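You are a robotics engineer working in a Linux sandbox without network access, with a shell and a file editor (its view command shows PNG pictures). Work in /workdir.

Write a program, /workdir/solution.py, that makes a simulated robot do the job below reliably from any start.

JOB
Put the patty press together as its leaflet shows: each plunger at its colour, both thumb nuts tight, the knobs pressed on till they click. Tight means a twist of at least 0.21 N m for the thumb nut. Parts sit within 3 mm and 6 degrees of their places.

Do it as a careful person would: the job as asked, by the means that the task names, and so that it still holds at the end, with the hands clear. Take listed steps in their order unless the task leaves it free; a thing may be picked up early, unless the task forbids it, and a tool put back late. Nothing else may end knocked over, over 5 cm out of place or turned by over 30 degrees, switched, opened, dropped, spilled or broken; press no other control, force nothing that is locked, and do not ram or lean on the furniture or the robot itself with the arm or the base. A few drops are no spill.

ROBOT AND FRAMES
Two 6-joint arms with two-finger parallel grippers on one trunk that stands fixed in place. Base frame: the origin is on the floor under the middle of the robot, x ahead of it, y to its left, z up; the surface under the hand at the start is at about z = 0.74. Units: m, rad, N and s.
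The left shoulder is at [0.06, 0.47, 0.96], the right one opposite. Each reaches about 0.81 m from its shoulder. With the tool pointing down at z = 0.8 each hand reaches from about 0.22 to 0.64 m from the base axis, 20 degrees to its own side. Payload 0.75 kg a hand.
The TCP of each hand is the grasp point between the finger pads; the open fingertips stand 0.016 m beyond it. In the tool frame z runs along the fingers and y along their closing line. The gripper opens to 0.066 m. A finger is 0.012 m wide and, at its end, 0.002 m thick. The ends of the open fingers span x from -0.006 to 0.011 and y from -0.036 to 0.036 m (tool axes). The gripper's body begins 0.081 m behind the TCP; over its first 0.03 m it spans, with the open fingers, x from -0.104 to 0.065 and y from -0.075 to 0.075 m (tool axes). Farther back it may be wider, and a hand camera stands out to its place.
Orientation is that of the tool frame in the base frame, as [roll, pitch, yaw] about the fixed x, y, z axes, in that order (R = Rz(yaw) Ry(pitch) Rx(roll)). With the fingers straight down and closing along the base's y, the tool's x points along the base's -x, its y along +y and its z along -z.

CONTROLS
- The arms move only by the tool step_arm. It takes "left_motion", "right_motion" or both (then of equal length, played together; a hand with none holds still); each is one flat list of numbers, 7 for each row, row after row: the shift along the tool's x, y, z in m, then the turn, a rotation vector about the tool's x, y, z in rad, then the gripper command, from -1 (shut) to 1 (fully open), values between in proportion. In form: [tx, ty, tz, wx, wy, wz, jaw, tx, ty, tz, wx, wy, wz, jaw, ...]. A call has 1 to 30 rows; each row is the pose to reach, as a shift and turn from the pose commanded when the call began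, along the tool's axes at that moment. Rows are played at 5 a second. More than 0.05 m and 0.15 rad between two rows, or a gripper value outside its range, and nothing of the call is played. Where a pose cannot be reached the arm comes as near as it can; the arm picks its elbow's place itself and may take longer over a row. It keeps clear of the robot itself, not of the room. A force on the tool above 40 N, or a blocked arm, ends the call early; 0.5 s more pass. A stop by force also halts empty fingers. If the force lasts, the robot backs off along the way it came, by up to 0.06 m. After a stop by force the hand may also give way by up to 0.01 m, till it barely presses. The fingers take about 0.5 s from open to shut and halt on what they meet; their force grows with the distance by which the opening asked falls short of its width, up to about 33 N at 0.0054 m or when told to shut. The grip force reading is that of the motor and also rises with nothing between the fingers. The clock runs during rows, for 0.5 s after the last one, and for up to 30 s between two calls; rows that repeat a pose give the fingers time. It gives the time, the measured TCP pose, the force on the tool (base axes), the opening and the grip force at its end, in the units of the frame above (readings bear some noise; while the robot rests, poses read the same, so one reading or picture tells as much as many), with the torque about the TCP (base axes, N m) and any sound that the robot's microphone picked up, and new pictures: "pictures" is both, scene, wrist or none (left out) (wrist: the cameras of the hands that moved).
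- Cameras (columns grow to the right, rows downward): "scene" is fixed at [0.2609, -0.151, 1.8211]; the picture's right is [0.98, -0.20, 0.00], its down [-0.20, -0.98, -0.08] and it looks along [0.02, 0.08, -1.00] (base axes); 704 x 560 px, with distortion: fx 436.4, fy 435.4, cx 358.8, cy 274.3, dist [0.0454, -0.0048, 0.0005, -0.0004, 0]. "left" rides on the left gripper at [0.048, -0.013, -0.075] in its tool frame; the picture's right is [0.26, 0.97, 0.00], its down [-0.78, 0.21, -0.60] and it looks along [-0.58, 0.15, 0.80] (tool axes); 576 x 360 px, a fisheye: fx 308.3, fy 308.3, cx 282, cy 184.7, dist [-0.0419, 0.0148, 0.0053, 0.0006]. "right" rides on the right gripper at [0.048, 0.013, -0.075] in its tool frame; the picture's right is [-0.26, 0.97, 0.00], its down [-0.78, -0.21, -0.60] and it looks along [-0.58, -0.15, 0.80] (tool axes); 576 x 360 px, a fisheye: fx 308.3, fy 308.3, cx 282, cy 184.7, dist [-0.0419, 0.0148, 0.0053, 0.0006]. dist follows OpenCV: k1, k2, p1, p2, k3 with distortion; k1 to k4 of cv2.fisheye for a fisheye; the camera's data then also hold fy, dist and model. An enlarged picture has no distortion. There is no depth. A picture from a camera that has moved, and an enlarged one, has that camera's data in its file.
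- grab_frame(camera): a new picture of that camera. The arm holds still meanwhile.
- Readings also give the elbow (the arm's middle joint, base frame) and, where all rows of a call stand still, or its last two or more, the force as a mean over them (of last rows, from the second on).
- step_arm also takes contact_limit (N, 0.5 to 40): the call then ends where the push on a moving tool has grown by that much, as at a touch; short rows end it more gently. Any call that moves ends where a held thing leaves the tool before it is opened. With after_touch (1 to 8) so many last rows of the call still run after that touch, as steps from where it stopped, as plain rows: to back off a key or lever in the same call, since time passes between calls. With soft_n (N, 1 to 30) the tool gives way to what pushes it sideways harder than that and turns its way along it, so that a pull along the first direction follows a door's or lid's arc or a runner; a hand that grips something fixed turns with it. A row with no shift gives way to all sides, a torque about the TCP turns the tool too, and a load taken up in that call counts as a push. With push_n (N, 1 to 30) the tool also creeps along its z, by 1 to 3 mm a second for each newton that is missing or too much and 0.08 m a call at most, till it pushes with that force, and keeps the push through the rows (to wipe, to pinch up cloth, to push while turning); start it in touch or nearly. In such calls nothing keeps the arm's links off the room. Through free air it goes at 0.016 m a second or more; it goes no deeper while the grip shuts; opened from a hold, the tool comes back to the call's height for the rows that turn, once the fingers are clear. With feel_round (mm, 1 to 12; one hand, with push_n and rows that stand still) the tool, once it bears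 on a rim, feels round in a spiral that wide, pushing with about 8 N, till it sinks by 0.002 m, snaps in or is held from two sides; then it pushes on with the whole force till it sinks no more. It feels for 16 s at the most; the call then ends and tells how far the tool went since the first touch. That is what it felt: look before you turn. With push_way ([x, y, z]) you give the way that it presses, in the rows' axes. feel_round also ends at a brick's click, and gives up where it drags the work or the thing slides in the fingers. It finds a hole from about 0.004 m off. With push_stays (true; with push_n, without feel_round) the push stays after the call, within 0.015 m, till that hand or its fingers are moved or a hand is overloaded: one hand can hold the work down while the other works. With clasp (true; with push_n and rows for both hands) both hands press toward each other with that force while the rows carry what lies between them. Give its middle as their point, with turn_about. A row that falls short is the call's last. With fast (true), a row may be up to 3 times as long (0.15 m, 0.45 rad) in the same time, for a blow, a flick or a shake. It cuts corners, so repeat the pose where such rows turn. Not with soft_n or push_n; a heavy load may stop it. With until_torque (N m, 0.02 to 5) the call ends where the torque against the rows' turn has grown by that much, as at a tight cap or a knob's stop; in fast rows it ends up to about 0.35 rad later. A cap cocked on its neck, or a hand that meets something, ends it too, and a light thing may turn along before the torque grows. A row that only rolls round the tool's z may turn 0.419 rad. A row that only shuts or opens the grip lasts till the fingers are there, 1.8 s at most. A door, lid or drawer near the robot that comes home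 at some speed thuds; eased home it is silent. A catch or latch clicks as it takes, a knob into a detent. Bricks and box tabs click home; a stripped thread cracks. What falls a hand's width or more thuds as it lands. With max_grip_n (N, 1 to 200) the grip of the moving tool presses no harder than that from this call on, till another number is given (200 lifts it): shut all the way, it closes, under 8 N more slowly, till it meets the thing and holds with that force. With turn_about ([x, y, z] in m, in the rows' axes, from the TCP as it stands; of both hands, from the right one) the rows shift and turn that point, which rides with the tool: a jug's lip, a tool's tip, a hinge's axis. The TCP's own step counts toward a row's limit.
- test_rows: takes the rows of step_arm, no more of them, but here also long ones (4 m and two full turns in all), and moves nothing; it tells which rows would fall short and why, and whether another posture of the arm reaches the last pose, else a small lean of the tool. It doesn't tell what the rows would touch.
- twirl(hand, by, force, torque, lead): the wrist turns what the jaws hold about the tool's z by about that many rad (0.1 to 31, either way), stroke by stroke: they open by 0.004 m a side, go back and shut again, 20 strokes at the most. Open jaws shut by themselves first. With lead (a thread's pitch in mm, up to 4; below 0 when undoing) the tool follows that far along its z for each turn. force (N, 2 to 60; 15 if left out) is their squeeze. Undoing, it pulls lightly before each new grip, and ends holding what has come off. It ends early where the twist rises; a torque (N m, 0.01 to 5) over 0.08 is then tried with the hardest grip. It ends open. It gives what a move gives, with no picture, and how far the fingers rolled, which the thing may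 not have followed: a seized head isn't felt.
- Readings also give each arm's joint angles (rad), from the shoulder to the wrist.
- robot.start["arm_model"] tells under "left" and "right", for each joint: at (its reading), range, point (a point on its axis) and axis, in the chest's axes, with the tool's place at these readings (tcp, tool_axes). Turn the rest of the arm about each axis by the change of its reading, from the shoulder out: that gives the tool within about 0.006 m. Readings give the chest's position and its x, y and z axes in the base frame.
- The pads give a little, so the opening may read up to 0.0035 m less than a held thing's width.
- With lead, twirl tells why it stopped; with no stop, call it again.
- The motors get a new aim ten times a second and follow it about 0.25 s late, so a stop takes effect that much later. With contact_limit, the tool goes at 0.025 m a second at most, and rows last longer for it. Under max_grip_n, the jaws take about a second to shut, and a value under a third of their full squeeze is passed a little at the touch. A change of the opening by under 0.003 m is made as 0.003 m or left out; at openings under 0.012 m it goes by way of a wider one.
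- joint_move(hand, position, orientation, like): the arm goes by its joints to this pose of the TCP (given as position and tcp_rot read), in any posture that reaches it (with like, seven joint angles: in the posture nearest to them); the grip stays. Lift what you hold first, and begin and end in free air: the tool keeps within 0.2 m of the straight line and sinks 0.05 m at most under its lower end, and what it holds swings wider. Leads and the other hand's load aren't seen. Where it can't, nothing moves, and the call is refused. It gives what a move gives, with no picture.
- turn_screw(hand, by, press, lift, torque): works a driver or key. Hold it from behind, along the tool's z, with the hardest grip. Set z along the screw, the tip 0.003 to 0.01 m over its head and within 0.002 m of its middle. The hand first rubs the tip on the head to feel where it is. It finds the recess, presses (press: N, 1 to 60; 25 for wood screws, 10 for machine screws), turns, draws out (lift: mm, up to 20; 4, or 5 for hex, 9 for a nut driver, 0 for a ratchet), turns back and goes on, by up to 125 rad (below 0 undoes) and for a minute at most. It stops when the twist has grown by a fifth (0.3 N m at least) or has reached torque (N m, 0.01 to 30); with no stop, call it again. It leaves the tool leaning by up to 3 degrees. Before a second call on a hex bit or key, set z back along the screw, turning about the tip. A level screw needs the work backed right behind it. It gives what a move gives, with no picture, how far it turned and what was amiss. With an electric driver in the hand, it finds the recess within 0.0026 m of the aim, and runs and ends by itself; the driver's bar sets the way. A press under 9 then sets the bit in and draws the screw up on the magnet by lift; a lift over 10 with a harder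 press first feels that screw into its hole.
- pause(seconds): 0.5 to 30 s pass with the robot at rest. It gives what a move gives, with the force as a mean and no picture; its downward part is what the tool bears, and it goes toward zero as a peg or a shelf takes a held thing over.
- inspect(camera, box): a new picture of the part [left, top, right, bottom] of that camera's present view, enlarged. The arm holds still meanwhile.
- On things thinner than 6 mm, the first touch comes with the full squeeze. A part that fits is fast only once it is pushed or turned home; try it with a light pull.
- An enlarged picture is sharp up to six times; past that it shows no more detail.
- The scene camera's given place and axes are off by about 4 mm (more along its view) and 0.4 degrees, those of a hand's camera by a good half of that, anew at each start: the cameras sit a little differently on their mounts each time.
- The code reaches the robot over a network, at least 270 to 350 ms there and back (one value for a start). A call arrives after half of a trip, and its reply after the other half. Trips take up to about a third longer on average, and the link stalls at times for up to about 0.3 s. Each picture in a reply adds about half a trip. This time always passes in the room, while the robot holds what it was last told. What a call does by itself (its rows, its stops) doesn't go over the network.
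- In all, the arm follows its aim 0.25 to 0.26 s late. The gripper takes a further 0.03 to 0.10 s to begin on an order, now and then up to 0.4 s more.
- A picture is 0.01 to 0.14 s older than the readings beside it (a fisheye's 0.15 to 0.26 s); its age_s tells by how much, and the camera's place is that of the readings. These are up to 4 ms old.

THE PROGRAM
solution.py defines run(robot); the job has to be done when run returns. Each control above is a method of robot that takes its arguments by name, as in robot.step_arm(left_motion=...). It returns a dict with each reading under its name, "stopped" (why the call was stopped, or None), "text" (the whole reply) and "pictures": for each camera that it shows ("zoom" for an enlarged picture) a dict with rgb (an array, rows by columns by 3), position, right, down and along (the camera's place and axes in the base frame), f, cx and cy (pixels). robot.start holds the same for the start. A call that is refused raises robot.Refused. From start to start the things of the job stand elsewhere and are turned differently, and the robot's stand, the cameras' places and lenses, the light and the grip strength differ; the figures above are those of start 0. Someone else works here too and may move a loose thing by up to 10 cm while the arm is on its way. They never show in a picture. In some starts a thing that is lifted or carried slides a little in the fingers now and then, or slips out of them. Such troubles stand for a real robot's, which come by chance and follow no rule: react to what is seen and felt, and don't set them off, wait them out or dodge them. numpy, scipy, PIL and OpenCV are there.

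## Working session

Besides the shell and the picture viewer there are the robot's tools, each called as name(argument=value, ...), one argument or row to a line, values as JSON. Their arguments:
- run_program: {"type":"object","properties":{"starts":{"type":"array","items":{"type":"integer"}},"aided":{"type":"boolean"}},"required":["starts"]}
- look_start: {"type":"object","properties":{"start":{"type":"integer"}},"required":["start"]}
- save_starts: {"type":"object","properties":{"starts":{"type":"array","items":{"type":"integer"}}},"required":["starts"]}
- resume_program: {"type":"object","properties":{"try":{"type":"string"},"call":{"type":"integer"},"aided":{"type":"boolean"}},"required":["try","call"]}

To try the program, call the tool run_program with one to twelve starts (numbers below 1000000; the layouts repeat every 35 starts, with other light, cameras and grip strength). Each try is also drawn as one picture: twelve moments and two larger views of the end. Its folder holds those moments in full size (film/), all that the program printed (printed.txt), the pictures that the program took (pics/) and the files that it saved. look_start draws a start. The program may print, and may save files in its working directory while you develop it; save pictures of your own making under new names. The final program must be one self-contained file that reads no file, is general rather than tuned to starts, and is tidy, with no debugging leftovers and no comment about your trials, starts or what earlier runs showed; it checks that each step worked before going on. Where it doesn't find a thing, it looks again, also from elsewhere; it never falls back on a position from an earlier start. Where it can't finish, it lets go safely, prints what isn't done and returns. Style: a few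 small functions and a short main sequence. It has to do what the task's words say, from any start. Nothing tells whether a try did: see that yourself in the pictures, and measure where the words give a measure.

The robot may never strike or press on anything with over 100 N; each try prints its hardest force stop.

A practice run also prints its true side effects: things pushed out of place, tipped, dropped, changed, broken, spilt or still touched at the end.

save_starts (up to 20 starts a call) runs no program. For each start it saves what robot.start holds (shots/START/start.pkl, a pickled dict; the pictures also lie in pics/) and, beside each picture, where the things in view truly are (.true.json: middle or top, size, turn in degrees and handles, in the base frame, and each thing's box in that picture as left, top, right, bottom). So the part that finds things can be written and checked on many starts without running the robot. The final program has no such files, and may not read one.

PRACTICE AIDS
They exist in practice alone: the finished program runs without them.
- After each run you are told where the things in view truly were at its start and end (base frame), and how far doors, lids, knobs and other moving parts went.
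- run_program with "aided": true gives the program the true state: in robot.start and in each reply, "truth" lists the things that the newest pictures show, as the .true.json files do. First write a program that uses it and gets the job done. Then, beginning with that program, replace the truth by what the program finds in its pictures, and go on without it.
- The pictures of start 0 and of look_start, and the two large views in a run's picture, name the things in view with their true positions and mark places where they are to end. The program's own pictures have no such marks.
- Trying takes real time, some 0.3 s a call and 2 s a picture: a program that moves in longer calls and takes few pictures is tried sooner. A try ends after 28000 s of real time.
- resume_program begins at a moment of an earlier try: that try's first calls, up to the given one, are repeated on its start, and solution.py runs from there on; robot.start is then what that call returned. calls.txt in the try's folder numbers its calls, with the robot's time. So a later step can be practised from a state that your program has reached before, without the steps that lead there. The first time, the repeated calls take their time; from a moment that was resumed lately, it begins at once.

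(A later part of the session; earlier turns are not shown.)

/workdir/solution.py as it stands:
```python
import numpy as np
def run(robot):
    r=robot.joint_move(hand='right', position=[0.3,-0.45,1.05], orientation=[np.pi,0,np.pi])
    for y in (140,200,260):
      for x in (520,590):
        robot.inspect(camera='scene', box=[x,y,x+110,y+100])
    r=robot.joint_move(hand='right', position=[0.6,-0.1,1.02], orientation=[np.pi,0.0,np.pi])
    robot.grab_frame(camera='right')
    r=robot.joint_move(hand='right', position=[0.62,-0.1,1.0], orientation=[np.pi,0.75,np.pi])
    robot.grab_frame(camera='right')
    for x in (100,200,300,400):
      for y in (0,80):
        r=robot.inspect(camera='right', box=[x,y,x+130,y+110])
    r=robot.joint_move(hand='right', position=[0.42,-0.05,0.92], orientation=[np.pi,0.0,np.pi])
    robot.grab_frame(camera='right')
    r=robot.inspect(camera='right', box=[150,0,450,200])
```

View /workdir/pics/leaf.png

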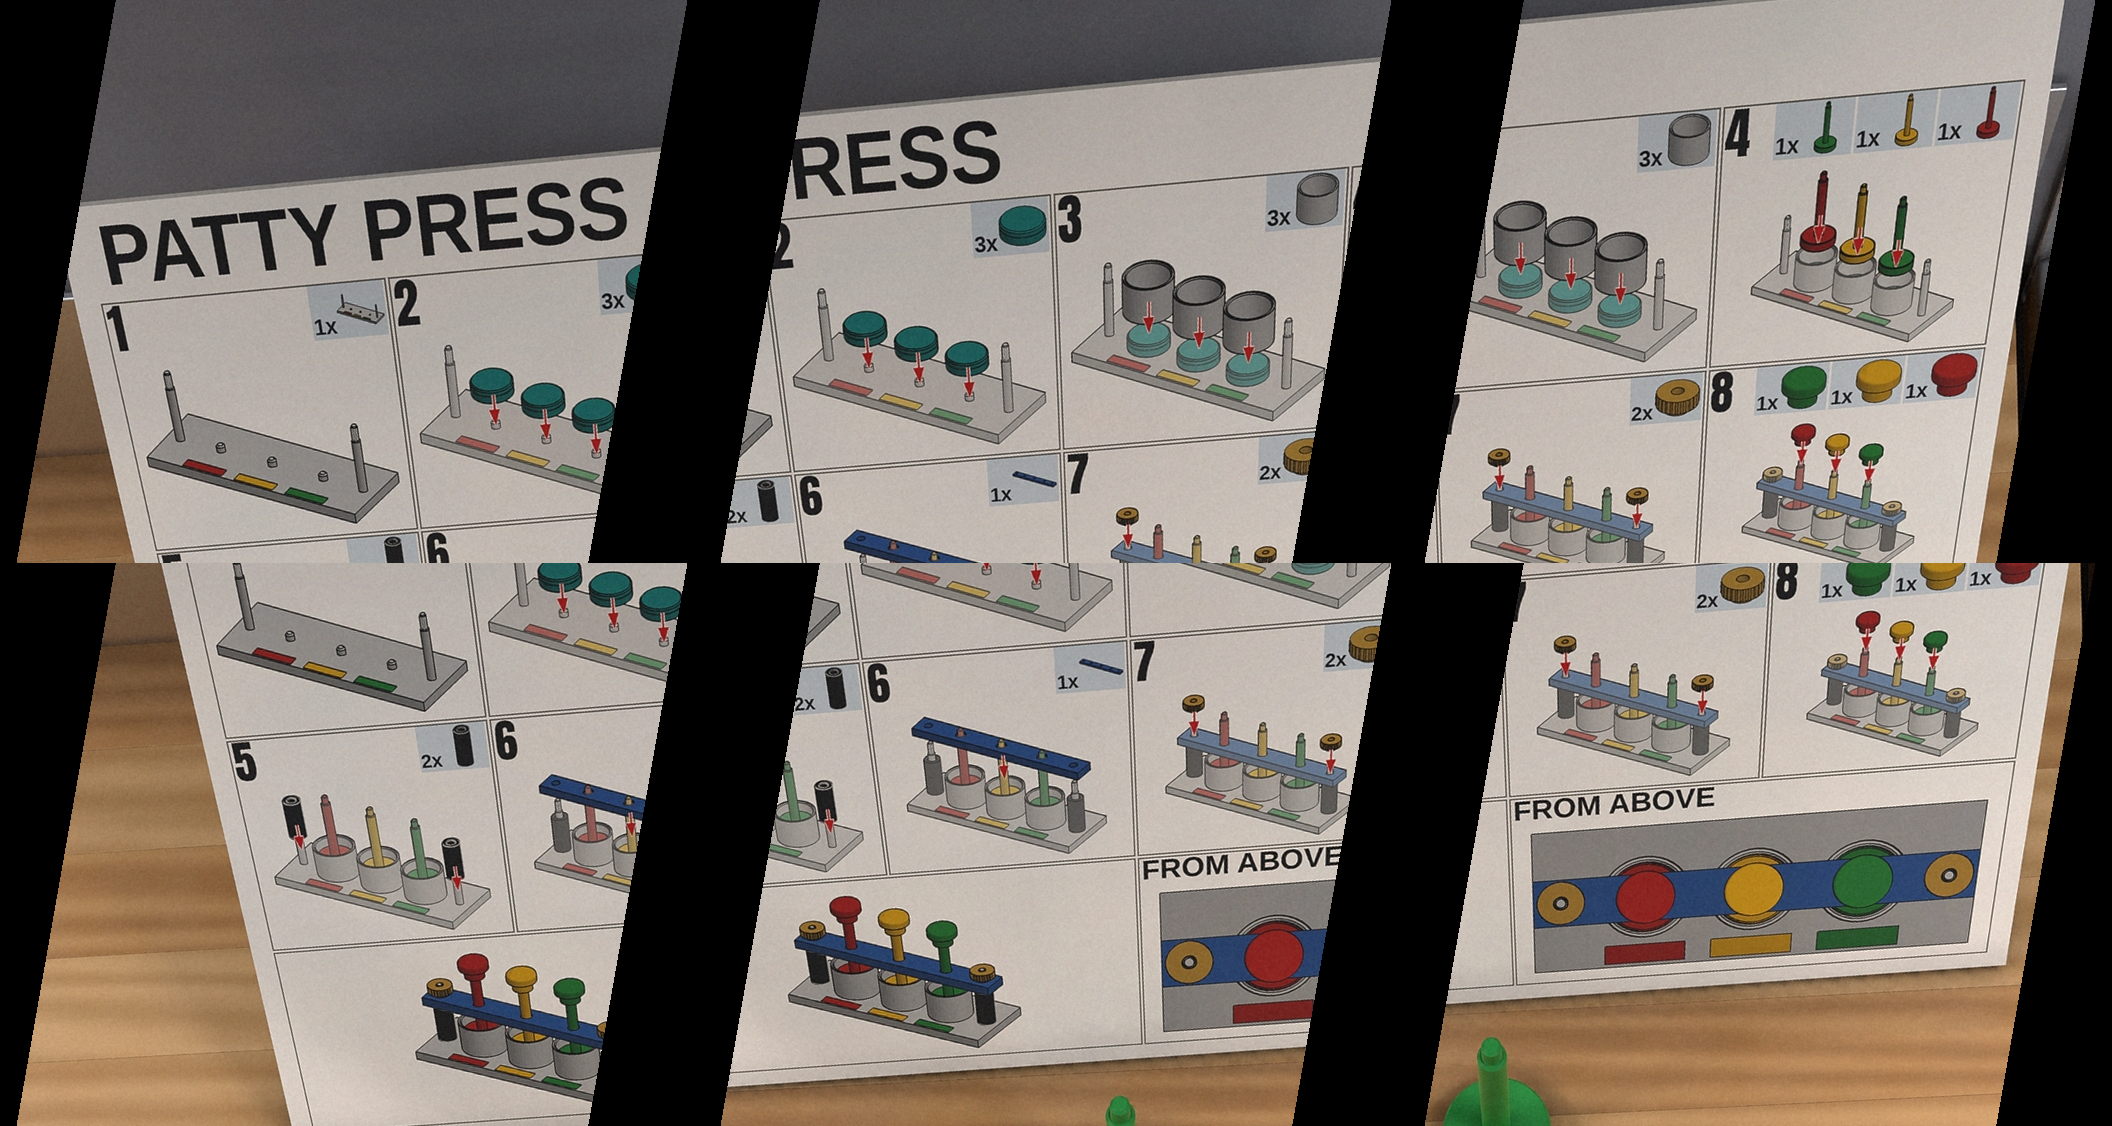

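```bash
cd /workdir; python3 -c "
from PIL import Image
import glob
o=Image.new('RGB',(4*528,3*420))
for k in range(12):
    i=Image.open(f'shots/{k}/pics/000_scene.png').resize((528,420))
    o.paste(i,((k%4)*528,(k//4)*420))
o.save('pics/ov.png')
"
python3 - <<'EOF'
import json,pickle,numpy as np
for k in range(20):
    s=pickle.load(open(f'/workdir/shots/{k}/start.pkl','rb'))
    T={}
    for c in ('scene','left','right'):
        for t in json.load(open(f'/workdir/shots/{k}/pics/000_{c}.true.json'))['things']:
            T[(t['name'],tuple(t['centre']))]=t
    print(k,len(T),s['left_position'],s['right_position'],s['chest position'],s['pictures']['scene']['position'],s['pictures']['scene']['f'])
    print('   ', '; '.join(f"{n} {c[0]:.2f},{c[1]:.2f}"+(f" y{t['yaw']}" if 'bar' in n else '') for (n,c),t in sorted(T.items())).replace('ejector ','').replace('mould ','').replace('plunger knob','knob').replace('thumb ','').replace(' tube',''))
    print('   ',set((n,tuple(t['size']),t['foot_top_z'][0]) for (n,c),t in T.items()) if k<3 else set(t['foot_top_z'][0] for t in T.values()))
EOF
```

```text
0 16 [0.4129, 0.3238, 1.0525] [0.3337, -0.1153, 1.0405] [-0.0, -0.0002, 0.96] [ 0.2609 -0.151   1.8211] 436.4
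    bridge bar 0.36,-0.03 y-94.0; disc 0.32,0.31; disc 0.41,0.29; disc 0.68,0.16; green plunger 0.66,-0.13; green knob 0.51,-0.30; ring 0.31,0.18; ring 0.41,0.18; ring 0.56,0.20; red plunger 0.44,-0.22; red knob 0.30,-0.33; spacer 0.57,-0.01; spacer 0.62,0.03; nut 0.29,0.08; yellow plunger 0.32,-0.25; yellow knob 0.43,-0.33
    {('red plunger knob', (0.036, 0.036, 0.026), 0.74), ('bridge bar', (0.27, 0.032, 0.012), 0.74), ('yellow plunger knob', (0.036, 0.036, 0.026), 0.74), ('red plunger', (0.047, 0.047, 0.104), 0.74), ('thumb nut', (0.03, 0.03, 0.015), 0.74), ('yellow plunger', (0.047, 0.047, 0.104), 0.74), ('ejector disc', (0.047, 0.047, 0.015), 0.74), ('green plunger', (0.047, 0.047, 0.104), 0.74), ('spacer tube', (0.023, 0.022, 0.055), 0.74), ('green plunger knob', (0.036, 0.036, 0.026), 0.74), ('mould ring', (0.056, 0.056, 0.042), 0.74)}
1 16 [0.4632, 0.3473, 0.9796] [0.3447, -0.068, 1.0219] [-0.0001, -0.0, 0.9604] [0.2586 0.0489 1.8191] 662.6
    bridge bar 0.38,0.01 y-92.0; disc 0.51,0.19; disc 0.51,0.31; disc 0.70,0.32; green plunger 0.61,-0.20; green knob 0.66,-0.34; ring 0.29,-0.10; ring 0.41,0.20; ring 0.60,0.17; red plunger 0.47,-0.23; red knob 0.38,-0.30; spacer 0.57,-0.09; spacer 0.62,0.04; nut 0.31,0.12; yellow plunger 0.38,-0.20; yellow knob 0.49,-0.32
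    {('red plunger knob', (0.036, 0.036, 0.026), 0.74), ('bridge bar', (0.27, 0.032, 0.012), 0.74), ('yellow plunger knob', (0.036, 0.036, 0.026), 0.74), ('red plunger', (0.047, 0.047, 0.104), 0.74), ('thumb nut', (0.03, 0.03, 0.015), 0.74), ('yellow plunger', (0.047, 0.047, 0.104), 0.74), ('ejector disc', (0.047, 0.047, 0.015), 0.74), ('green plunger', (0.047, 0.047, 0.104), 0.74), ('spacer tube', (0.023, 0.022, 0.055), 0.74), ('green plunger knob', (0.036, 0.036, 0.026), 0.74), ('mould ring', (0.056, 0.056, 0.042), 0.74)}
2 16 [0.3044, 0.1814, 1.0829] [0.3349, -0.1086, 0.9968] [-0.0001, -0.0001, 0.9599] [ 0.1199 -0.1446  1.7889] 502.1
    bridge bar 0.43,-0.05 y-90.0; disc 0.36,0.27; disc 0.50,0.25; disc 0.62,0.15; green plunger 0.63,-0.23; green knob 0.57,-0.37; ring 0.37,0.15; ring 0.52,0.11; ring 0.63,0.02; red plunger 0.51,-0.27; red knob 0.35,-0.38; spacer 0.38,0.03; spacer 0.63,-0.13; nut 0.36,-0.05; yellow plunger 0.42,-0.28; yellow knob 0.43,-0.36
    {('red plunger knob', (0.036, 0.036, 0.026), 0.74), ('bridge bar', (0.27, 0.032, 0.012), 0.74), ('yellow plunger knob', (0.036, 0.036, 0.026), 0.74), ('red plunger', (0.047, 0.047, 0.104), 0.74), ('thumb nut', (0.03, 0.03, 0.015), 0.74), ('yellow plunger', (0.047, 0.047, 0.104), 0.74), ('ejector disc', (0.047, 0.047, 0.015), 0.74), ('green plunger', (0.047, 0.047, 0.104), 0.74), ('spacer tube', (0.023, 0.022, 0.055), 0.74), ('green plunger knob', (0.036, 0.036, 0.026), 0.74), ('mould ring', (0.056, 0.056, 0.042), 0.74)}
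3 16 [0.3199, 0.3864, 1.0238] [0.2864, -0.0234, 1.0371] [0.0001, 0.0, 0.9597] [0.2866 0.0044 1.8409] 453.0
    bridge bar 0.37,0.07 y-90.0; disc 0.30,0.15; disc 0.36,0.46; disc 0.68,0.32; green plunger 0.53,-0.07; green knob 0.62,-0.17; ring 0.37,0.37; ring 0.58,0.24; ring 0.61,0.14; red plunger 0.45,-0.08; red knob 0.29,-0.21; spacer 0.58,0.31; spacer 0.67,-0.10; nut 0.30,0.24; yellow plunger 0.36,-0.17; yellow knob 0.43,-0.16
    {0.74}
4 16 [0.3054, 0.1789, 1.0794] [0.3341, -0.1122, 0.9978] [0.0, -0.0003, 0.9599] [ 0.3227 -0.165   1.8243] 524.8
    bridge bar 0.47,-0.01 y-85.0; disc 0.38,0.15; disc 0.45,0.32; disc 0.63,0.32; green plunger 0.64,-0.22; green knob 0.67,-0.36; ring 0.49,0.22; ring 0.62,0.23; ring 0.70,0.12; red plunger 0.44,-0.24; red knob 0.53,-0.36; spacer 0.40,-0.06; spacer 0.60,0.15; nut 0.40,0.02; yellow plunger 0.37,-0.18; yellow knob 0.57,-0.26
    {0.74}
5 16 [0.3267, 0.1355, 1.0417] [0.3348, -0.1099, 1.0445] [-0.0, -0.0001, 0.9598] [ 0.1121 -0.3155  2.1273] 752.5
    bridge bar 0.36,-0.07 y-90.0; disc 0.38,0.28; disc 0.41,0.16; disc 0.48,0.23; green plunger 0.55,-0.28; green knob 0.63,-0.28; ring 0.32,0.12; ring 0.50,0.12; ring 0.62,-0.03; red plunger 0.41,-0.26; red knob 0.34,-0.38; spacer 0.32,0.22; spacer 0.65,0.11; nut 0.29,-0.03; yellow plunger 0.31,-0.29; yellow knob 0.42,-0.33
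    {0.74}
6 16 [0.3492, 0.2296, 0.9941] [0.3318, -0.1195, 1.0445] [0.0, -0.0001, 0.96] [ 0.2725 -0.1553  1.8273] 502.7
    bridge bar 0.36,-0.01 y-93.0; disc 0.30,0.32; disc 0.47,0.32; disc 0.61,-0.12; green plunger 0.52,-0.21; green knob 0.62,-0.25; ring 0.32,0.20; ring 0.46,0.17; ring 0.61,0.11; red plunger 0.44,-0.21; red knob 0.31,-0.34; spacer 0.53,0.17; spacer 0.54,-0.29; nut 0.31,0.12; yellow plunger 0.30,-0.22; yellow knob 0.45,-0.30
    {0.74}
7 16 [0.3903, 0.4002, 1.07] [0.2849, 0.0246, 0.9488] [-0.0001, 0.0, 0.9601] [0.2734 0.1793 1.826 ] 536.1
    bridge bar 0.41,0.13 y-100.0; disc 0.44,0.36; disc 0.54,0.43; disc 0.62,0.43; green plunger 0.67,-0.07; green knob 0.57,-0.16; ring 0.31,0.43; ring 0.64,0.01; ring 0.67,0.28; red plunger 0.46,-0.14; red knob 0.35,-0.21; spacer 0.33,0.03; spacer 0.65,-0.18; nut 0.33,0.16; yellow plunger 0.35,-0.06; yellow knob 0.43,-0.22
    {0.74}
8 16 [0.278, 0.0801, 1.0505] [0.3187, -0.1528, 1.0323] [-0.0002, -0.0003, 0.9598] [ 0.1006 -0.2098  2.1242] 752.5
    bridge bar 0.41,0.01 y-87.0; disc 0.61,0.27; disc 0.61,0.17; disc 0.63,-0.07; green plunger 0.54,-0.34; green knob 0.55,-0.41; ring 0.31,0.11; ring 0.38,0.20; ring 0.64,0.04; red plunger 0.50,-0.26; red knob 0.35,-0.36; spacer 0.43,-0.24; spacer 0.60,-0.19; nut 0.35,-0.04; yellow plunger 0.37,-0.25; yellow knob 0.42,-0.34
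    {0.74}
9 16 [0.4699, 0.3201, 0.9845] [0.2807, -0.0663, 1.0634] [-0.0001, -0.0001, 0.9599] [0.229  0.0519 1.7908] 527.3
    bridge bar 0.38,-0.02 y-87.0; disc 0.40,0.19; disc 0.45,0.31; disc 0.62,0.20; green plunger 0.52,-0.23; green knob 0.59,-0.31; ring 0.30,0.18; ring 0.58,-0.08; ring 0.71,0.22; red plunger 0.41,-0.22; red knob 0.34,-0.29; spacer 0.53,-0.30; spacer 0.56,0.07; nut 0.30,0.04; yellow plunger 0.30,-0.18; yellow knob 0.47,-0.33
    {0.74}
10 16 [0.3151, 0.1603, 1.0383] [0.3415, -0.0867, 1.0116] [0.0, -0.0001, 0.9601] [ 0.2828 -0.0803  1.8332] 496.3
    bridge bar 0.39,0.01 y-92.0; disc 0.55,0.22; disc 0.57,0.12; disc 0.58,0.32; green plunger 0.56,-0.23; green knob 0.61,-0.32; ring 0.31,0.22; ring 0.43,0.20; ring 0.65,-0.14; red plunger 0.46,-0.25; red knob 0.31,-0.35; spacer 0.56,-0.12; spacer 0.58,-0.04; nut 0.32,-0.01; yellow plunger 0.33,-0.29; yellow knob 0.43,-0.33
    {0.74}
11 16 [0.3577, 0.2905, 1.0403] [0.3432, -0.0775, 0.9754] [0.0002, 0.0001, 0.96] [ 0.2141 -0.0656  1.7807] 468.1
    bridge bar 0.43,0.03 y-90.0; disc 0.48,0.36; disc 0.66,0.23; disc 0.70,0.37; green plunger 0.56,-0.22; green knob 0.64,-0.26; ring 0.36,0.03; ring 0.54,0.23; ring 0.65,0.04; red plunger 0.46,-0.20; red knob 0.41,-0.28; spacer 0.39,0.28; spacer 0.64,-0.07; nut 0.41,0.21; yellow plunger 0.38,-0.18; yellow knob 0.55,-0.28
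    {0.74}
12 16 [0.3364, 0.3083, 1.0087] [0.3504, 0.0026, 0.9485] [-0.0, -0.0001, 0.96] [ 0.0293 -0.0672  2.0947] 752.5
    bridge bar 0.38,0.14 y-85.0; disc 0.29,0.25; disc 0.30,0.35; disc 0.49,0.41; green plunger 0.61,0.02; green knob 0.55,-0.11; ring 0.39,0.48; ring 0.60,0.47; ring 0.62,0.36; red plunger 0.47,-0.08; red knob 0.48,-0.18; spacer 0.54,0.35; spacer 0.57,0.15; nut 0.30,0.14; yellow plunger 0.35,-0.06; yellow knob 0.39,-0.17
    {0.74}
13 16 [0.4054, 0.3904, 1.0399] [0.3504, -0.011, 0.9493] [0.0, -0.0002, 0.96] [0.254  0.1859 1.8322] 454.5
    bridge bar 0.38,0.07 y-91.0; disc 0.39,0.42; disc 0.55,0.33; disc 0.65,0.32; green plunger 0.52,-0.12; green knob 0.66,-0.07; ring 0.29,0.17; ring 0.34,0.27; ring 0.60,0.03; red plunger 0.42,-0.12; red knob 0.31,-0.23; spacer 0.57,0.21; spacer 0.60,-0.08; nut 0.28,0.30; yellow plunger 0.31,-0.13; yellow knob 0.39,-0.24
    {0.74}
14 16 [0.3845, 0.2548, 1.0261] [0.3368, -0.1046, 1.0264] [0.0001, 0.0001, 0.9599] [ 0.1117 -0.0461  1.803 ] 469.7
    bridge bar 0.41,0.05 y-94.0; disc 0.45,0.38; disc 0.47,0.23; disc 0.65,0.10; green plunger 0.66,-0.05; green knob 0.69,-0.24; ring 0.39,0.24; ring 0.55,0.29; ring 0.65,0.23; red plunger 0.47,-0.15; red knob 0.32,-0.27; spacer 0.34,0.01; spacer 0.35,-0.04; nut 0.33,0.06; yellow plunger 0.37,-0.20; yellow knob 0.52,-0.29
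    {0.74}
15 16 [0.3345, 0.2522, 1.0599] [0.2869, -0.0242, 1.0693] [-0.0001, -0.0, 0.9601] [ 0.0555 -0.0082  2.0812] 752.5
    bridge bar 0.39,0.08 y-92.0; disc 0.32,0.18; disc 0.46,0.33; disc 0.68,0.28; green plunger 0.57,-0.11; green knob 0.65,-0.16; ring 0.34,0.34; ring 0.54,0.30; ring 0.59,0.13; red plunger 0.60,-0.04; red knob 0.47,-0.16; spacer 0.28,-0.06; spacer 0.38,0.26; nut 0.32,0.06; yellow plunger 0.28,-0.17; yellow knob 0.49,-0.24
    {0.74}
16 16 [0.3514, 0.2263, 1.0314] [0.3484, -0.0424, 0.9732] [0.0001, -0.0, 0.96] [ 0.0035 -0.0841  2.1417] 752.5
    bridge bar 0.36,0.01 y-88.0; disc 0.29,0.33; disc 0.41,0.32; disc 0.64,0.26; green plunger 0.55,-0.27; green knob 0.63,-0.34; ring 0.34,0.20; ring 0.42,0.22; ring 0.62,0.04; red plunger 0.43,-0.25; red knob 0.34,-0.32; spacer 0.52,0.22; spacer 0.58,-0.19; nut 0.26,0.04; yellow plunger 0.29,-0.23; yellow knob 0.45,-0.33
    {0.74}
17 16 [0.3451, 0.2362, 1.0732] [0.338, -0.0983, 0.9749] [0.0001, 0.0001, 0.96] [ 0.1533 -0.1736  1.8152] 455.3
    bridge bar 0.37,-0.02 y-93.0; disc 0.29,0.31; disc 0.42,0.31; disc 0.60,-0.05; green plunger 0.62,-0.14; green knob 0.50,-0.34; ring 0.33,0.19; ring 0.52,0.31; ring 0.67,0.31; red plunger 0.47,-0.22; red knob 0.29,-0.32; spacer 0.35,-0.31; spacer 0.61,0.15; nut 0.29,0.08; yellow plunger 0.35,-0.25; yellow knob 0.43,-0.33
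    {0.74}
18 16 [0.3331, 0.4708, 1.0217] [0.2827, 0.0435, 0.9487] [0.0002, -0.0001, 0.96] [0.0879 0.1008 2.1545] 752.5
    bridge bar 0.38,0.14 y-90.0; disc 0.31,0.36; disc 0.41,0.44; disc 0.48,0.33; green plunger 0.51,-0.06; green knob 0.44,-0.20; ring 0.30,0.28; ring 0.61,0.26; ring 0.61,0.15; red plunger 0.43,-0.06; red knob 0.30,-0.18; spacer 0.60,-0.14; spacer 0.61,0.35; nut 0.29,0.14; yellow plunger 0.33,-0.05; yellow knob 0.38,-0.17
    {0.74}
19 16 [0.3434, 0.2385, 1.06] [0.3564, -0.6786, 1.0357] [0.0, 0.0, 0.9602] [ 0.2442 -0.3129  1.8905] 571.6
    bridge bar 0.37,-0.02 y-95.0; disc 0.39,0.23; disc 0.40,0.33; disc 0.58,0.09; green plunger 0.62,-0.14; green knob 0.65,-0.21; ring 0.30,0.18; ring 0.52,0.22; ring 0.60,-0.05; red plunger 0.49,-0.21; red knob 0.34,-0.29; spacer 0.38,0.16; spacer 0.56,-0.13; nut 0.30,0.07; yellow plunger 0.40,-0.21; yellow knob 0.46,-0.30
    {0.74}
```

View /workdir/pics/ov.png

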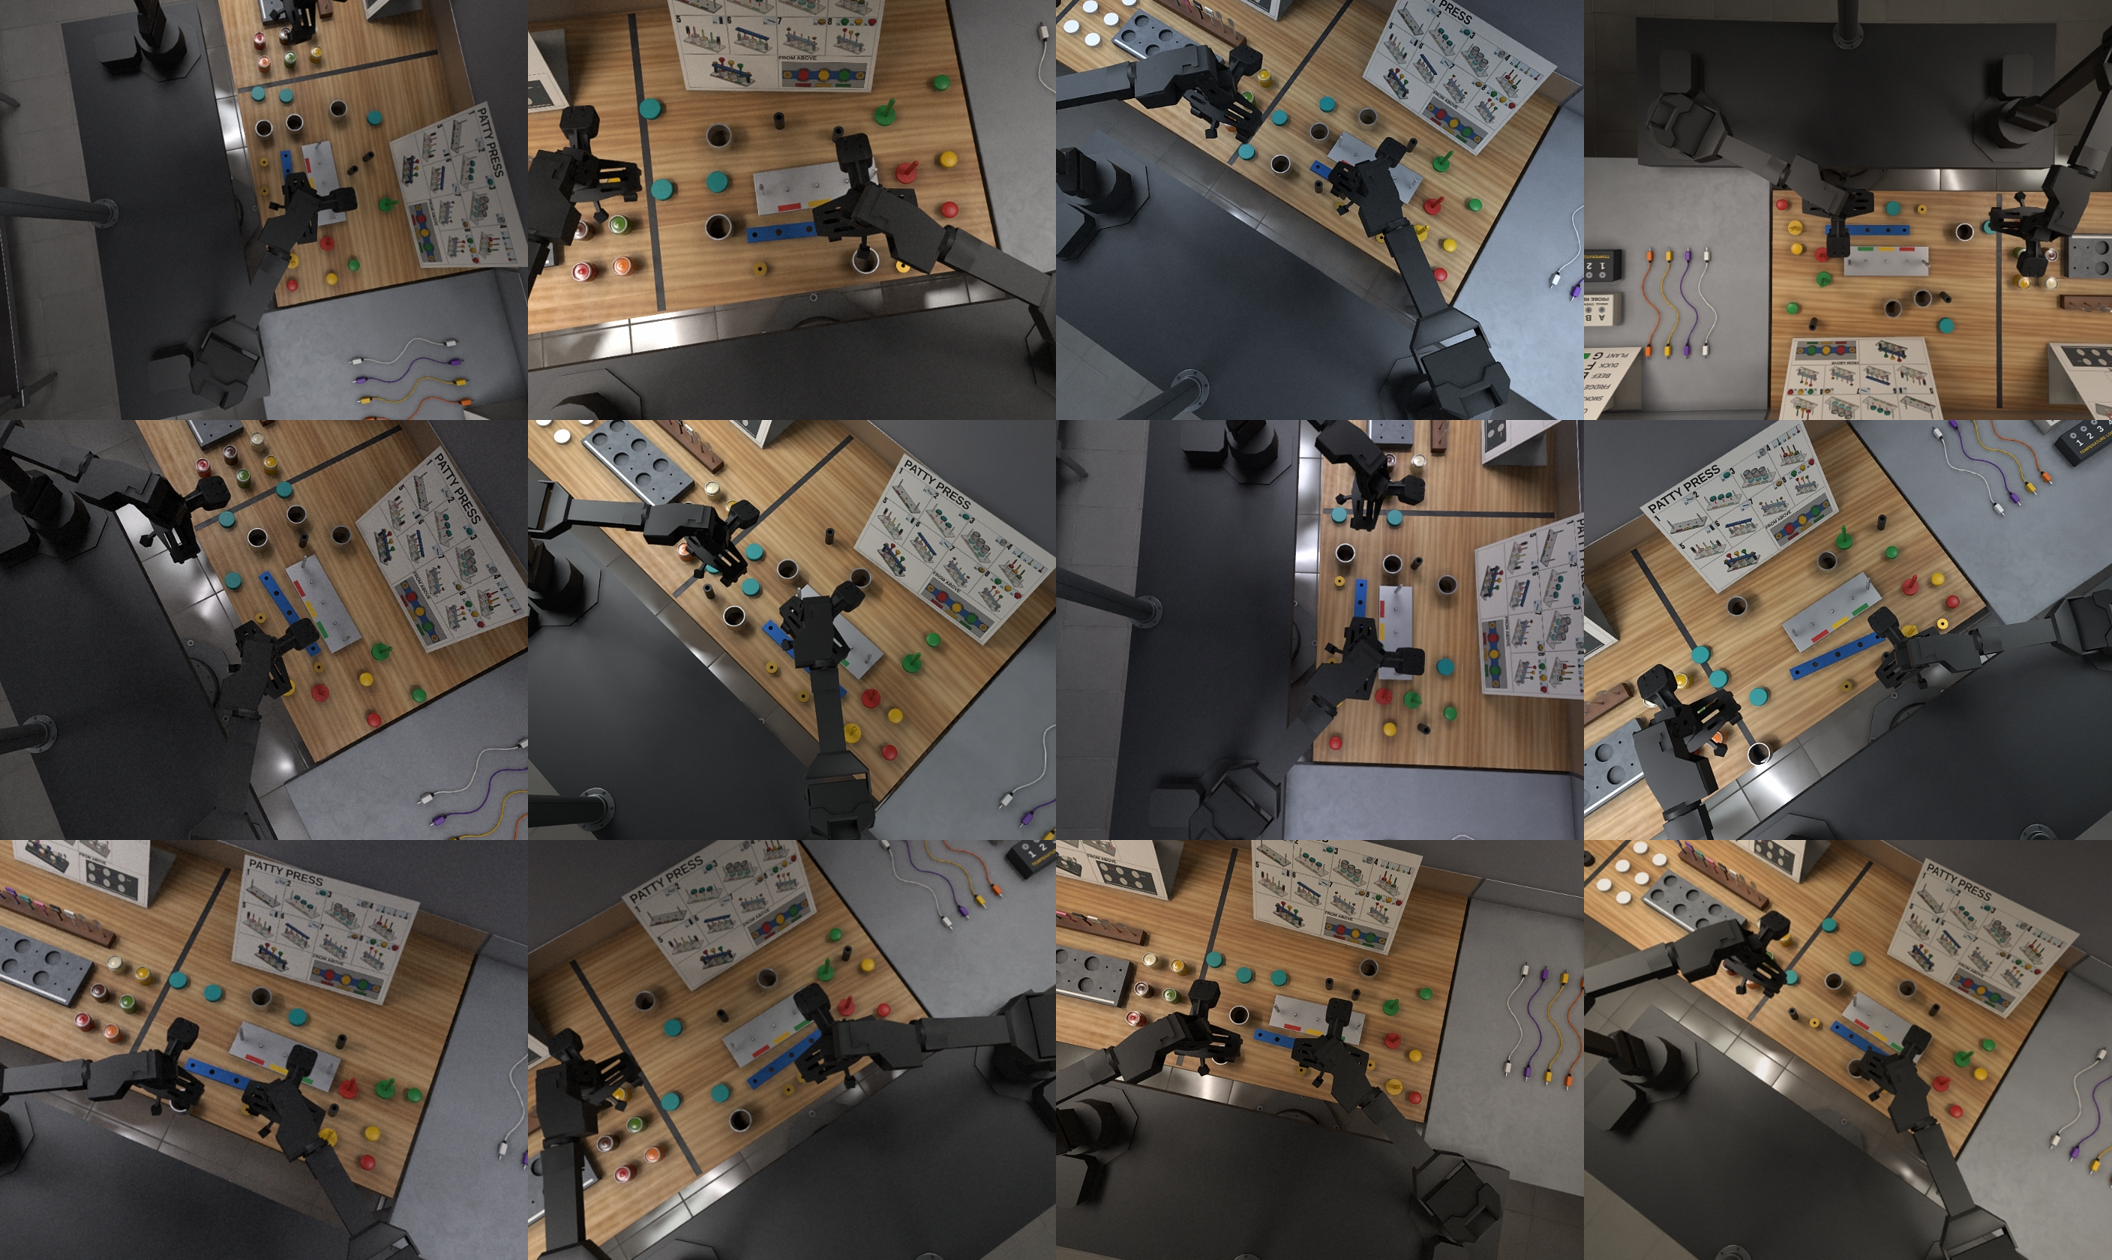

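```bash
mkdir -p /workdir/dev; cd /workdir
cat > dev/rec.py <<'EOF'
# ---- dev recorder ----
import pickle as _pk
class Rec:
    def __init__(s, robot):
        s._r=robot; s.Refused=robot.Refused; s.start=robot.start; s._f=open('log.pkl','wb'); s.n=0
        s._dump('start',{},robot.start)
    def _dump(s,name,kw,r):
        _pk.dump((s.n,name,kw,r),s._f); s._f.flush(); s.n+=1
    def note(s,name,**kw):
        _pk.dump((s.n,'note:'+name,kw,None),s._f); s._f.flush()
    def __getattr__(s,name):
        def call(**kw):
            try: r=getattr(s._r,name)(**kw)
            except s.Refused as e:
                print('REFUSED',name,e); raise
            s._dump(name,kw,r); return r
        return call
EOF
cat > dev/kin.py <<'EOF'
import numpy as np
from scipy.spatial.transform import Rotation as Rot
def rv(v): return Rot.from_rotvec(v).as_matrix()
def pose(p,R):
    T=np.eye(4); T[:3,:3]=R; T[:3,3]=p; return T
def read_pose(r,h): return pose(r[h+'_position'],Rot.from_euler('xyz',r[h+'_tcp_rot']).as_matrix())
SH={'left':np.array([.06,.47,.96]),'right':np.array([.06,-.47,.96])}
def tool_R(az,lean,spin=0.):
    return rv([0,0,az])@rv([0,-lean,0])@np.diag([-1.,1,-1])@rv([0,0,spin])
def radial(h,p,lean,spin=0.):
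    d=np.array(p)-SH[h]; return pose(p,tool_R(np.arctan2(d[1],d[0]),lean,spin))
def rows_to(C,T,jaw,step=.03,turn=.12,hold=2):
    D=np.linalg.inv(C)@T; t=D[:3,3]; w=Rot.from_matrix(D[:3,:3]).as_rotvec()
    n=int(max(1,np.ceil(np.linalg.norm(t)/step),np.ceil(np.linalg.norm(w)/turn)))
    return [[*(t*min(1,k/n)),*(w*min(1,k/n)),jaw] for k in range(1,n+1+hold)]
def flat(rows): return [float(x) for r in rows for x in r]
class A:
    def __init__(s,robot,h): s.r=robot; s.h=h; s.C=read_pose(robot.start,h); s.jaw=1.
    def jm(s,T):
        r=s.r.joint_move(hand=s.h,position=[float(x) for x in T[:3,3]],orientation=[float(x) for x in Rot.from_matrix(T[:3,:3]).as_euler('xyz')]); s.C=T; s.r.note('cmd',h=s.h,C=T); return r
    def go(s,T,step=.03,hold=2,**kw):
        rows=rows_to(s.C,T,s.jaw,step,hold=hold)
        while len(rows)>30:
            m=rows[25]; M=s.C@pose(m[:3],rv(m[3:6])); s.go(M,step,0); rows=rows_to(s.C,T,s.jaw,step,hold=hold)
        r=s.r.step_arm(**{s.h+'_motion':flat(rows)},**kw); s.C=T; s.r.note('cmd',h=s.h,C=T)
        if r['stopped']: print('STOPPED',r['stopped'])
        return r
def err(r,h,T):
    M=read_pose(r,h); return np.round((M[:3,3]-T[:3,3])*1e3,1), np.round(np.degrees(Rot.from_matrix(M[:3,:3]@T[:3,:3].T).as_rotvec()),2)
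EOF
cat > dev/e1.py <<'EOF'
def run(robot):
    robot=Rec(robot)
    L,R=A(robot,'left'),A(robot,'right')
    L.jm(radial('left',[.3,.6,1.05],0)); R.jm(radial('right',[.3,-.55,1.05],0))
    robot.grab_frame(camera='scene')
    for b in ([320,100,540,260],[330,240,550,400],[385,180,485,260],[390,235,490,315],[360,190,460,270]):
        robot.inspect(camera='scene',box=b)
    for h,a,s in (('right',R,-1),('left',L,1)):
        for p,lean,spin in (([.36,.2*s,1.0],0,0),([.4,.1*s,.98],0,0),([.4,.1*s,.98],0,-.8*s),([.4,.1*s,.98],0,.8*s),([.44,.06*s,.93],0,0),([.47,.03*s,.93],.35,0),([.47,.03*s,.93],.35,2.8),([.47,.1*s,.9],0,2.8),([.5,.25*s,.92],0,0),([.6,.2*s,.92],.3,0),([.35,.3*s,.92],0,0)):
            T=radial(h,p,lean,spin)
            if abs(spin)>2:
                a.go(radial(h,p,lean,1.4))
            r=a.go(T,pictures='none')
            print(h,p,lean,spin,*err(r,h,T),r[h+'_joint angles'],r[h+'_wrist_force'])
            robot.grab_frame(camera=h)
        if h=='right':
            a.go(radial(h,[.47,-.03,.93],.35),pictures='none')
            for ax in range(3):
                for d in [1]*12+[-1]*16:
                    T=a.C.copy(); T[ax,3]+=d*.001
                    r=a.go(T,hold=0,pictures='none'); print(ax,d,np.round(read_pose(r,h)[:3,3]*1e3,1),*err(r,h,T),r[h+'_wrist_force'],r['time'])
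            print(r['text'])
            print(robot.test_rows(right_motion=[0,0,.3,0,0,0,1])['text'])
        a.go(radial(h,[.3,.55*s,1.05],0),pictures='none')
EOF
cat dev/rec.py dev/kin.py dev/e1.py > solution.py
```

```text
(no output)
```

run_program(
  starts=[0],
  aided=true,
)

```text
start 0: the program ran to its end; ended at 206 s after 144 calls; force stops 0; side effects: none; picture: runs/004_start0/film.png
truly, at the start (base frame, m): ejector disc middle [0.317, 0.313, 0.747], turned 155.0 degrees; mould ring middle [0.311, 0.184, 0.761], turned -77.0 degrees; red plunger middle [0.441, -0.222, 0.792], turned -107.0 degrees; ejector disc middle [0.407, 0.289, 0.747], turned 10.0 degrees; mould ring middle [0.561, 0.201, 0.761], turned 62.0 degrees; yellow plunger middle [0.316, -0.254, 0.792], turned -123.0 degrees; ejector disc middle [0.681, 0.157, 0.747], turned 39.0 degrees; mould ring middle [0.412, 0.183, 0.761], turned 85.0 degrees; green plunger middle [0.655, -0.134, 0.792], turned -105.0 degrees; bridge bar middle [0.358, -0.029, 0.746], turned -94.0 degrees; spacer tube middle [0.625, 0.029, 0.767], turned -174.0 degrees; spacer tube middle [0.566, -0.005, 0.767], turned 176.0 degrees; red plunger knob middle [0.303, -0.328, 0.753], turned -73.0 degrees; yellow plunger knob middle [0.429, -0.333, 0.753], turned -121.0 degrees; green plunger knob middle [0.507, -0.304, 0.753], turned -120.0 degrees; thumb nut middle [0.291, 0.08, 0.747], turned -25.0 degrees
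truly, at the end (base frame, m): ejector disc middle [0.317, 0.313, 0.747], turned 155.0 degrees; mould ring middle [0.311, 0.184, 0.761], turned -77.0 degrees; red plunger middle [0.441, -0.222, 0.792], turned -107.0 degrees; ejector disc middle [0.407, 0.289, 0.747], turned 10.0 degrees; mould ring middle [0.561, 0.201, 0.761], turned 62.0 degrees; yellow plunger middle [0.316, -0.254, 0.792], turned -123.0 degrees; ejector disc middle [0.681, 0.157, 0.747], turned 39.0 degrees; mould ring middle [0.412, 0.183, 0.761], turned 85.0 degrees; green plunger middle [0.655, -0.134, 0.792], turned -105.0 degrees; bridge bar middle [0.358, -0.029, 0.746], turned -94.0 degrees; spacer tube middle [0.625, 0.029, 0.767], turned -174.0 degrees; spacer tube middle [0.566, -0.005, 0.767], turned 176.0 degrees; red plunger knob middle [0.303, -0.328, 0.753], turned -73.0 degrees; yellow plunger knob middle [0.429, -0.333, 0.753], turned -121.0 degrees; green plunger knob middle [0.507, -0.304, 0.753], turned -120.0 degrees; thumb nut middle [0.291, 0.08, 0.747], turned -25.0 degrees
5.1, 1.2] 146.9
2 -1 [463.6 -34.9 911.7] [ -2.4  -0.9 -14.3] [-1.24  1.27  0.08] [2.6, 3.7, 1.3] 148.0
time: 148.0
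left_position: [0.299, 0.5994, 1.0456]
left_tcp_rot: [3.141, -0.019, -2.649]
left_wrist_force: [-0.4, -0.7, -0.6]
left_wrist_torque: [-0.02, -0.03, -0.03]
left_width: 0.066
left_grasp_force: 0.0
left_joint angles: [-0.496, -0.274, 0.0, 1.911, 0.0, 1.525, -0.003]
left_elbow: [0.0391, 0.4592, 1.265]
right_position: [0.4636, -0.0349, 0.9117]
right_tcp_rot: [3.14, 0.319, -2.32]
right_wrist_force: [2.6, 3.7, 1.3]
right_wrist_torque: [-0.06, 0.08, 0.0]
right_width: 0.066
right_grasp_force: 0.2
right_joint angles: [0.822, 0.682, 0.0, 1.068, 0.002, 1.072, -0.002]
right_elbow: [0.22, -0.2972, 1.155]
right joints allow a turn about the tool's z of: [2.967, -2.967]
chest position: [-0.0, -0.0002, 0.96]
chest axes: [[1.0, 0.0, 0.0], [0.0, 1.0, 0.0], [0.0, 0.0, 1.0]]
right hand would fall short: row 1 (row 1: joint 2 at its end (1 is at the shoulder); short by 0.107 m and 0.0 rad; no clear posture reaches the last pose from here)
left [0.36, 0.2, 1.0] 0 0 [-1.3  3.5 -8.9] [1.09 1.18 0.81] [0.728, 0.175, 0.0, 1.578, 0.0, 1.417, 0.009] [-6.3, 5.4, -2.5]
left [0.4, 0.1, 0.98] 0 0 [ -2.3   5.2 -10.2] [0.86 0.92 0.46] [0.824, 0.527, 0.0, 1.11, 0.002, 1.529, 0.003] [-6.4, 7.9, -2.0]
left [0.4, 0.1, 0.98] 0 -0.8 [-0.8  2.9 -9.9] [ 1.04  1.11 -0.35] [0.824, 0.541, 0.0, 1.084, 0.002, 1.543, 0.791] [-2.9, 2.9, -0.2]
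left [0.4, 0.1, 0.98] 0 0.8 [ -0.7   2.8 -10. ] [1.15 1.06 0.41] [0.826, 0.543, 0.0, 1.082, 0.0, 1.543, -0.798] [-2.9, 2.6, -0.3]
left [0.44, 0.06, 0.93] 0 0 [ -3.8   3.8 -11.3] [ 1.16  0.94 -0.65] [0.824, 0.813, 0.0, 0.771, -0.002, 1.585, -0.01] [-9.5, 10.4, -1.7]
left [0.47, 0.03, 0.93] 0.35 0 [ -4.1   0.8 -22.8] [ 1.91  1.9  -0.2 ] [0.824, 0.719, 0.0, 1.014, 0.002, 1.107, 0.0] [9.3, -10.7, -0.2]
left [0.47, 0.03, 0.93] 0.35 2.8 [ -4.1   1.7 -23.3] [ 1.83  1.84 -0.03] [0.824, 0.716, 0.0, 1.025, 0.0, 1.098, -2.8] [6.0, -7.3, -0.8]
left [0.47, 0.1, 0.9] 0 2.8 [ -4.4   1.1 -11.7] [1.13 1.15 0.2 ] [0.738, 0.798, 0.0, 0.904, -0.002, 1.468, -2.793] [-8.8, 8.1, -0.1]
left [0.5, 0.25, 0.92] 0 0 [ -3.7  -1.  -17.6] [ 1.17  1.85 -0.75] [0.471, 0.553, 0.0, 1.293, -0.003, 1.333, -0.007] [6.5, -3.7, -2.2]
left [0.6, 0.2, 0.92] 0.3 0 [ -6.6   1.6 -10.4] [ 1.05  1.65 -0.05] [0.468, 0.747, 0.0, 0.949, -0.003, 1.182, 0.002] [-10.5, 5.7, -0.8]
left [0.35, 0.3, 0.92] 0 0 [ 0.3  4.8 -8.4] [0.84 1.03 0.21] [0.52, 0.054, 0.0, 2.021, -0.003, 1.089, -0.007] [6.0, -3.0, -2.0]
```

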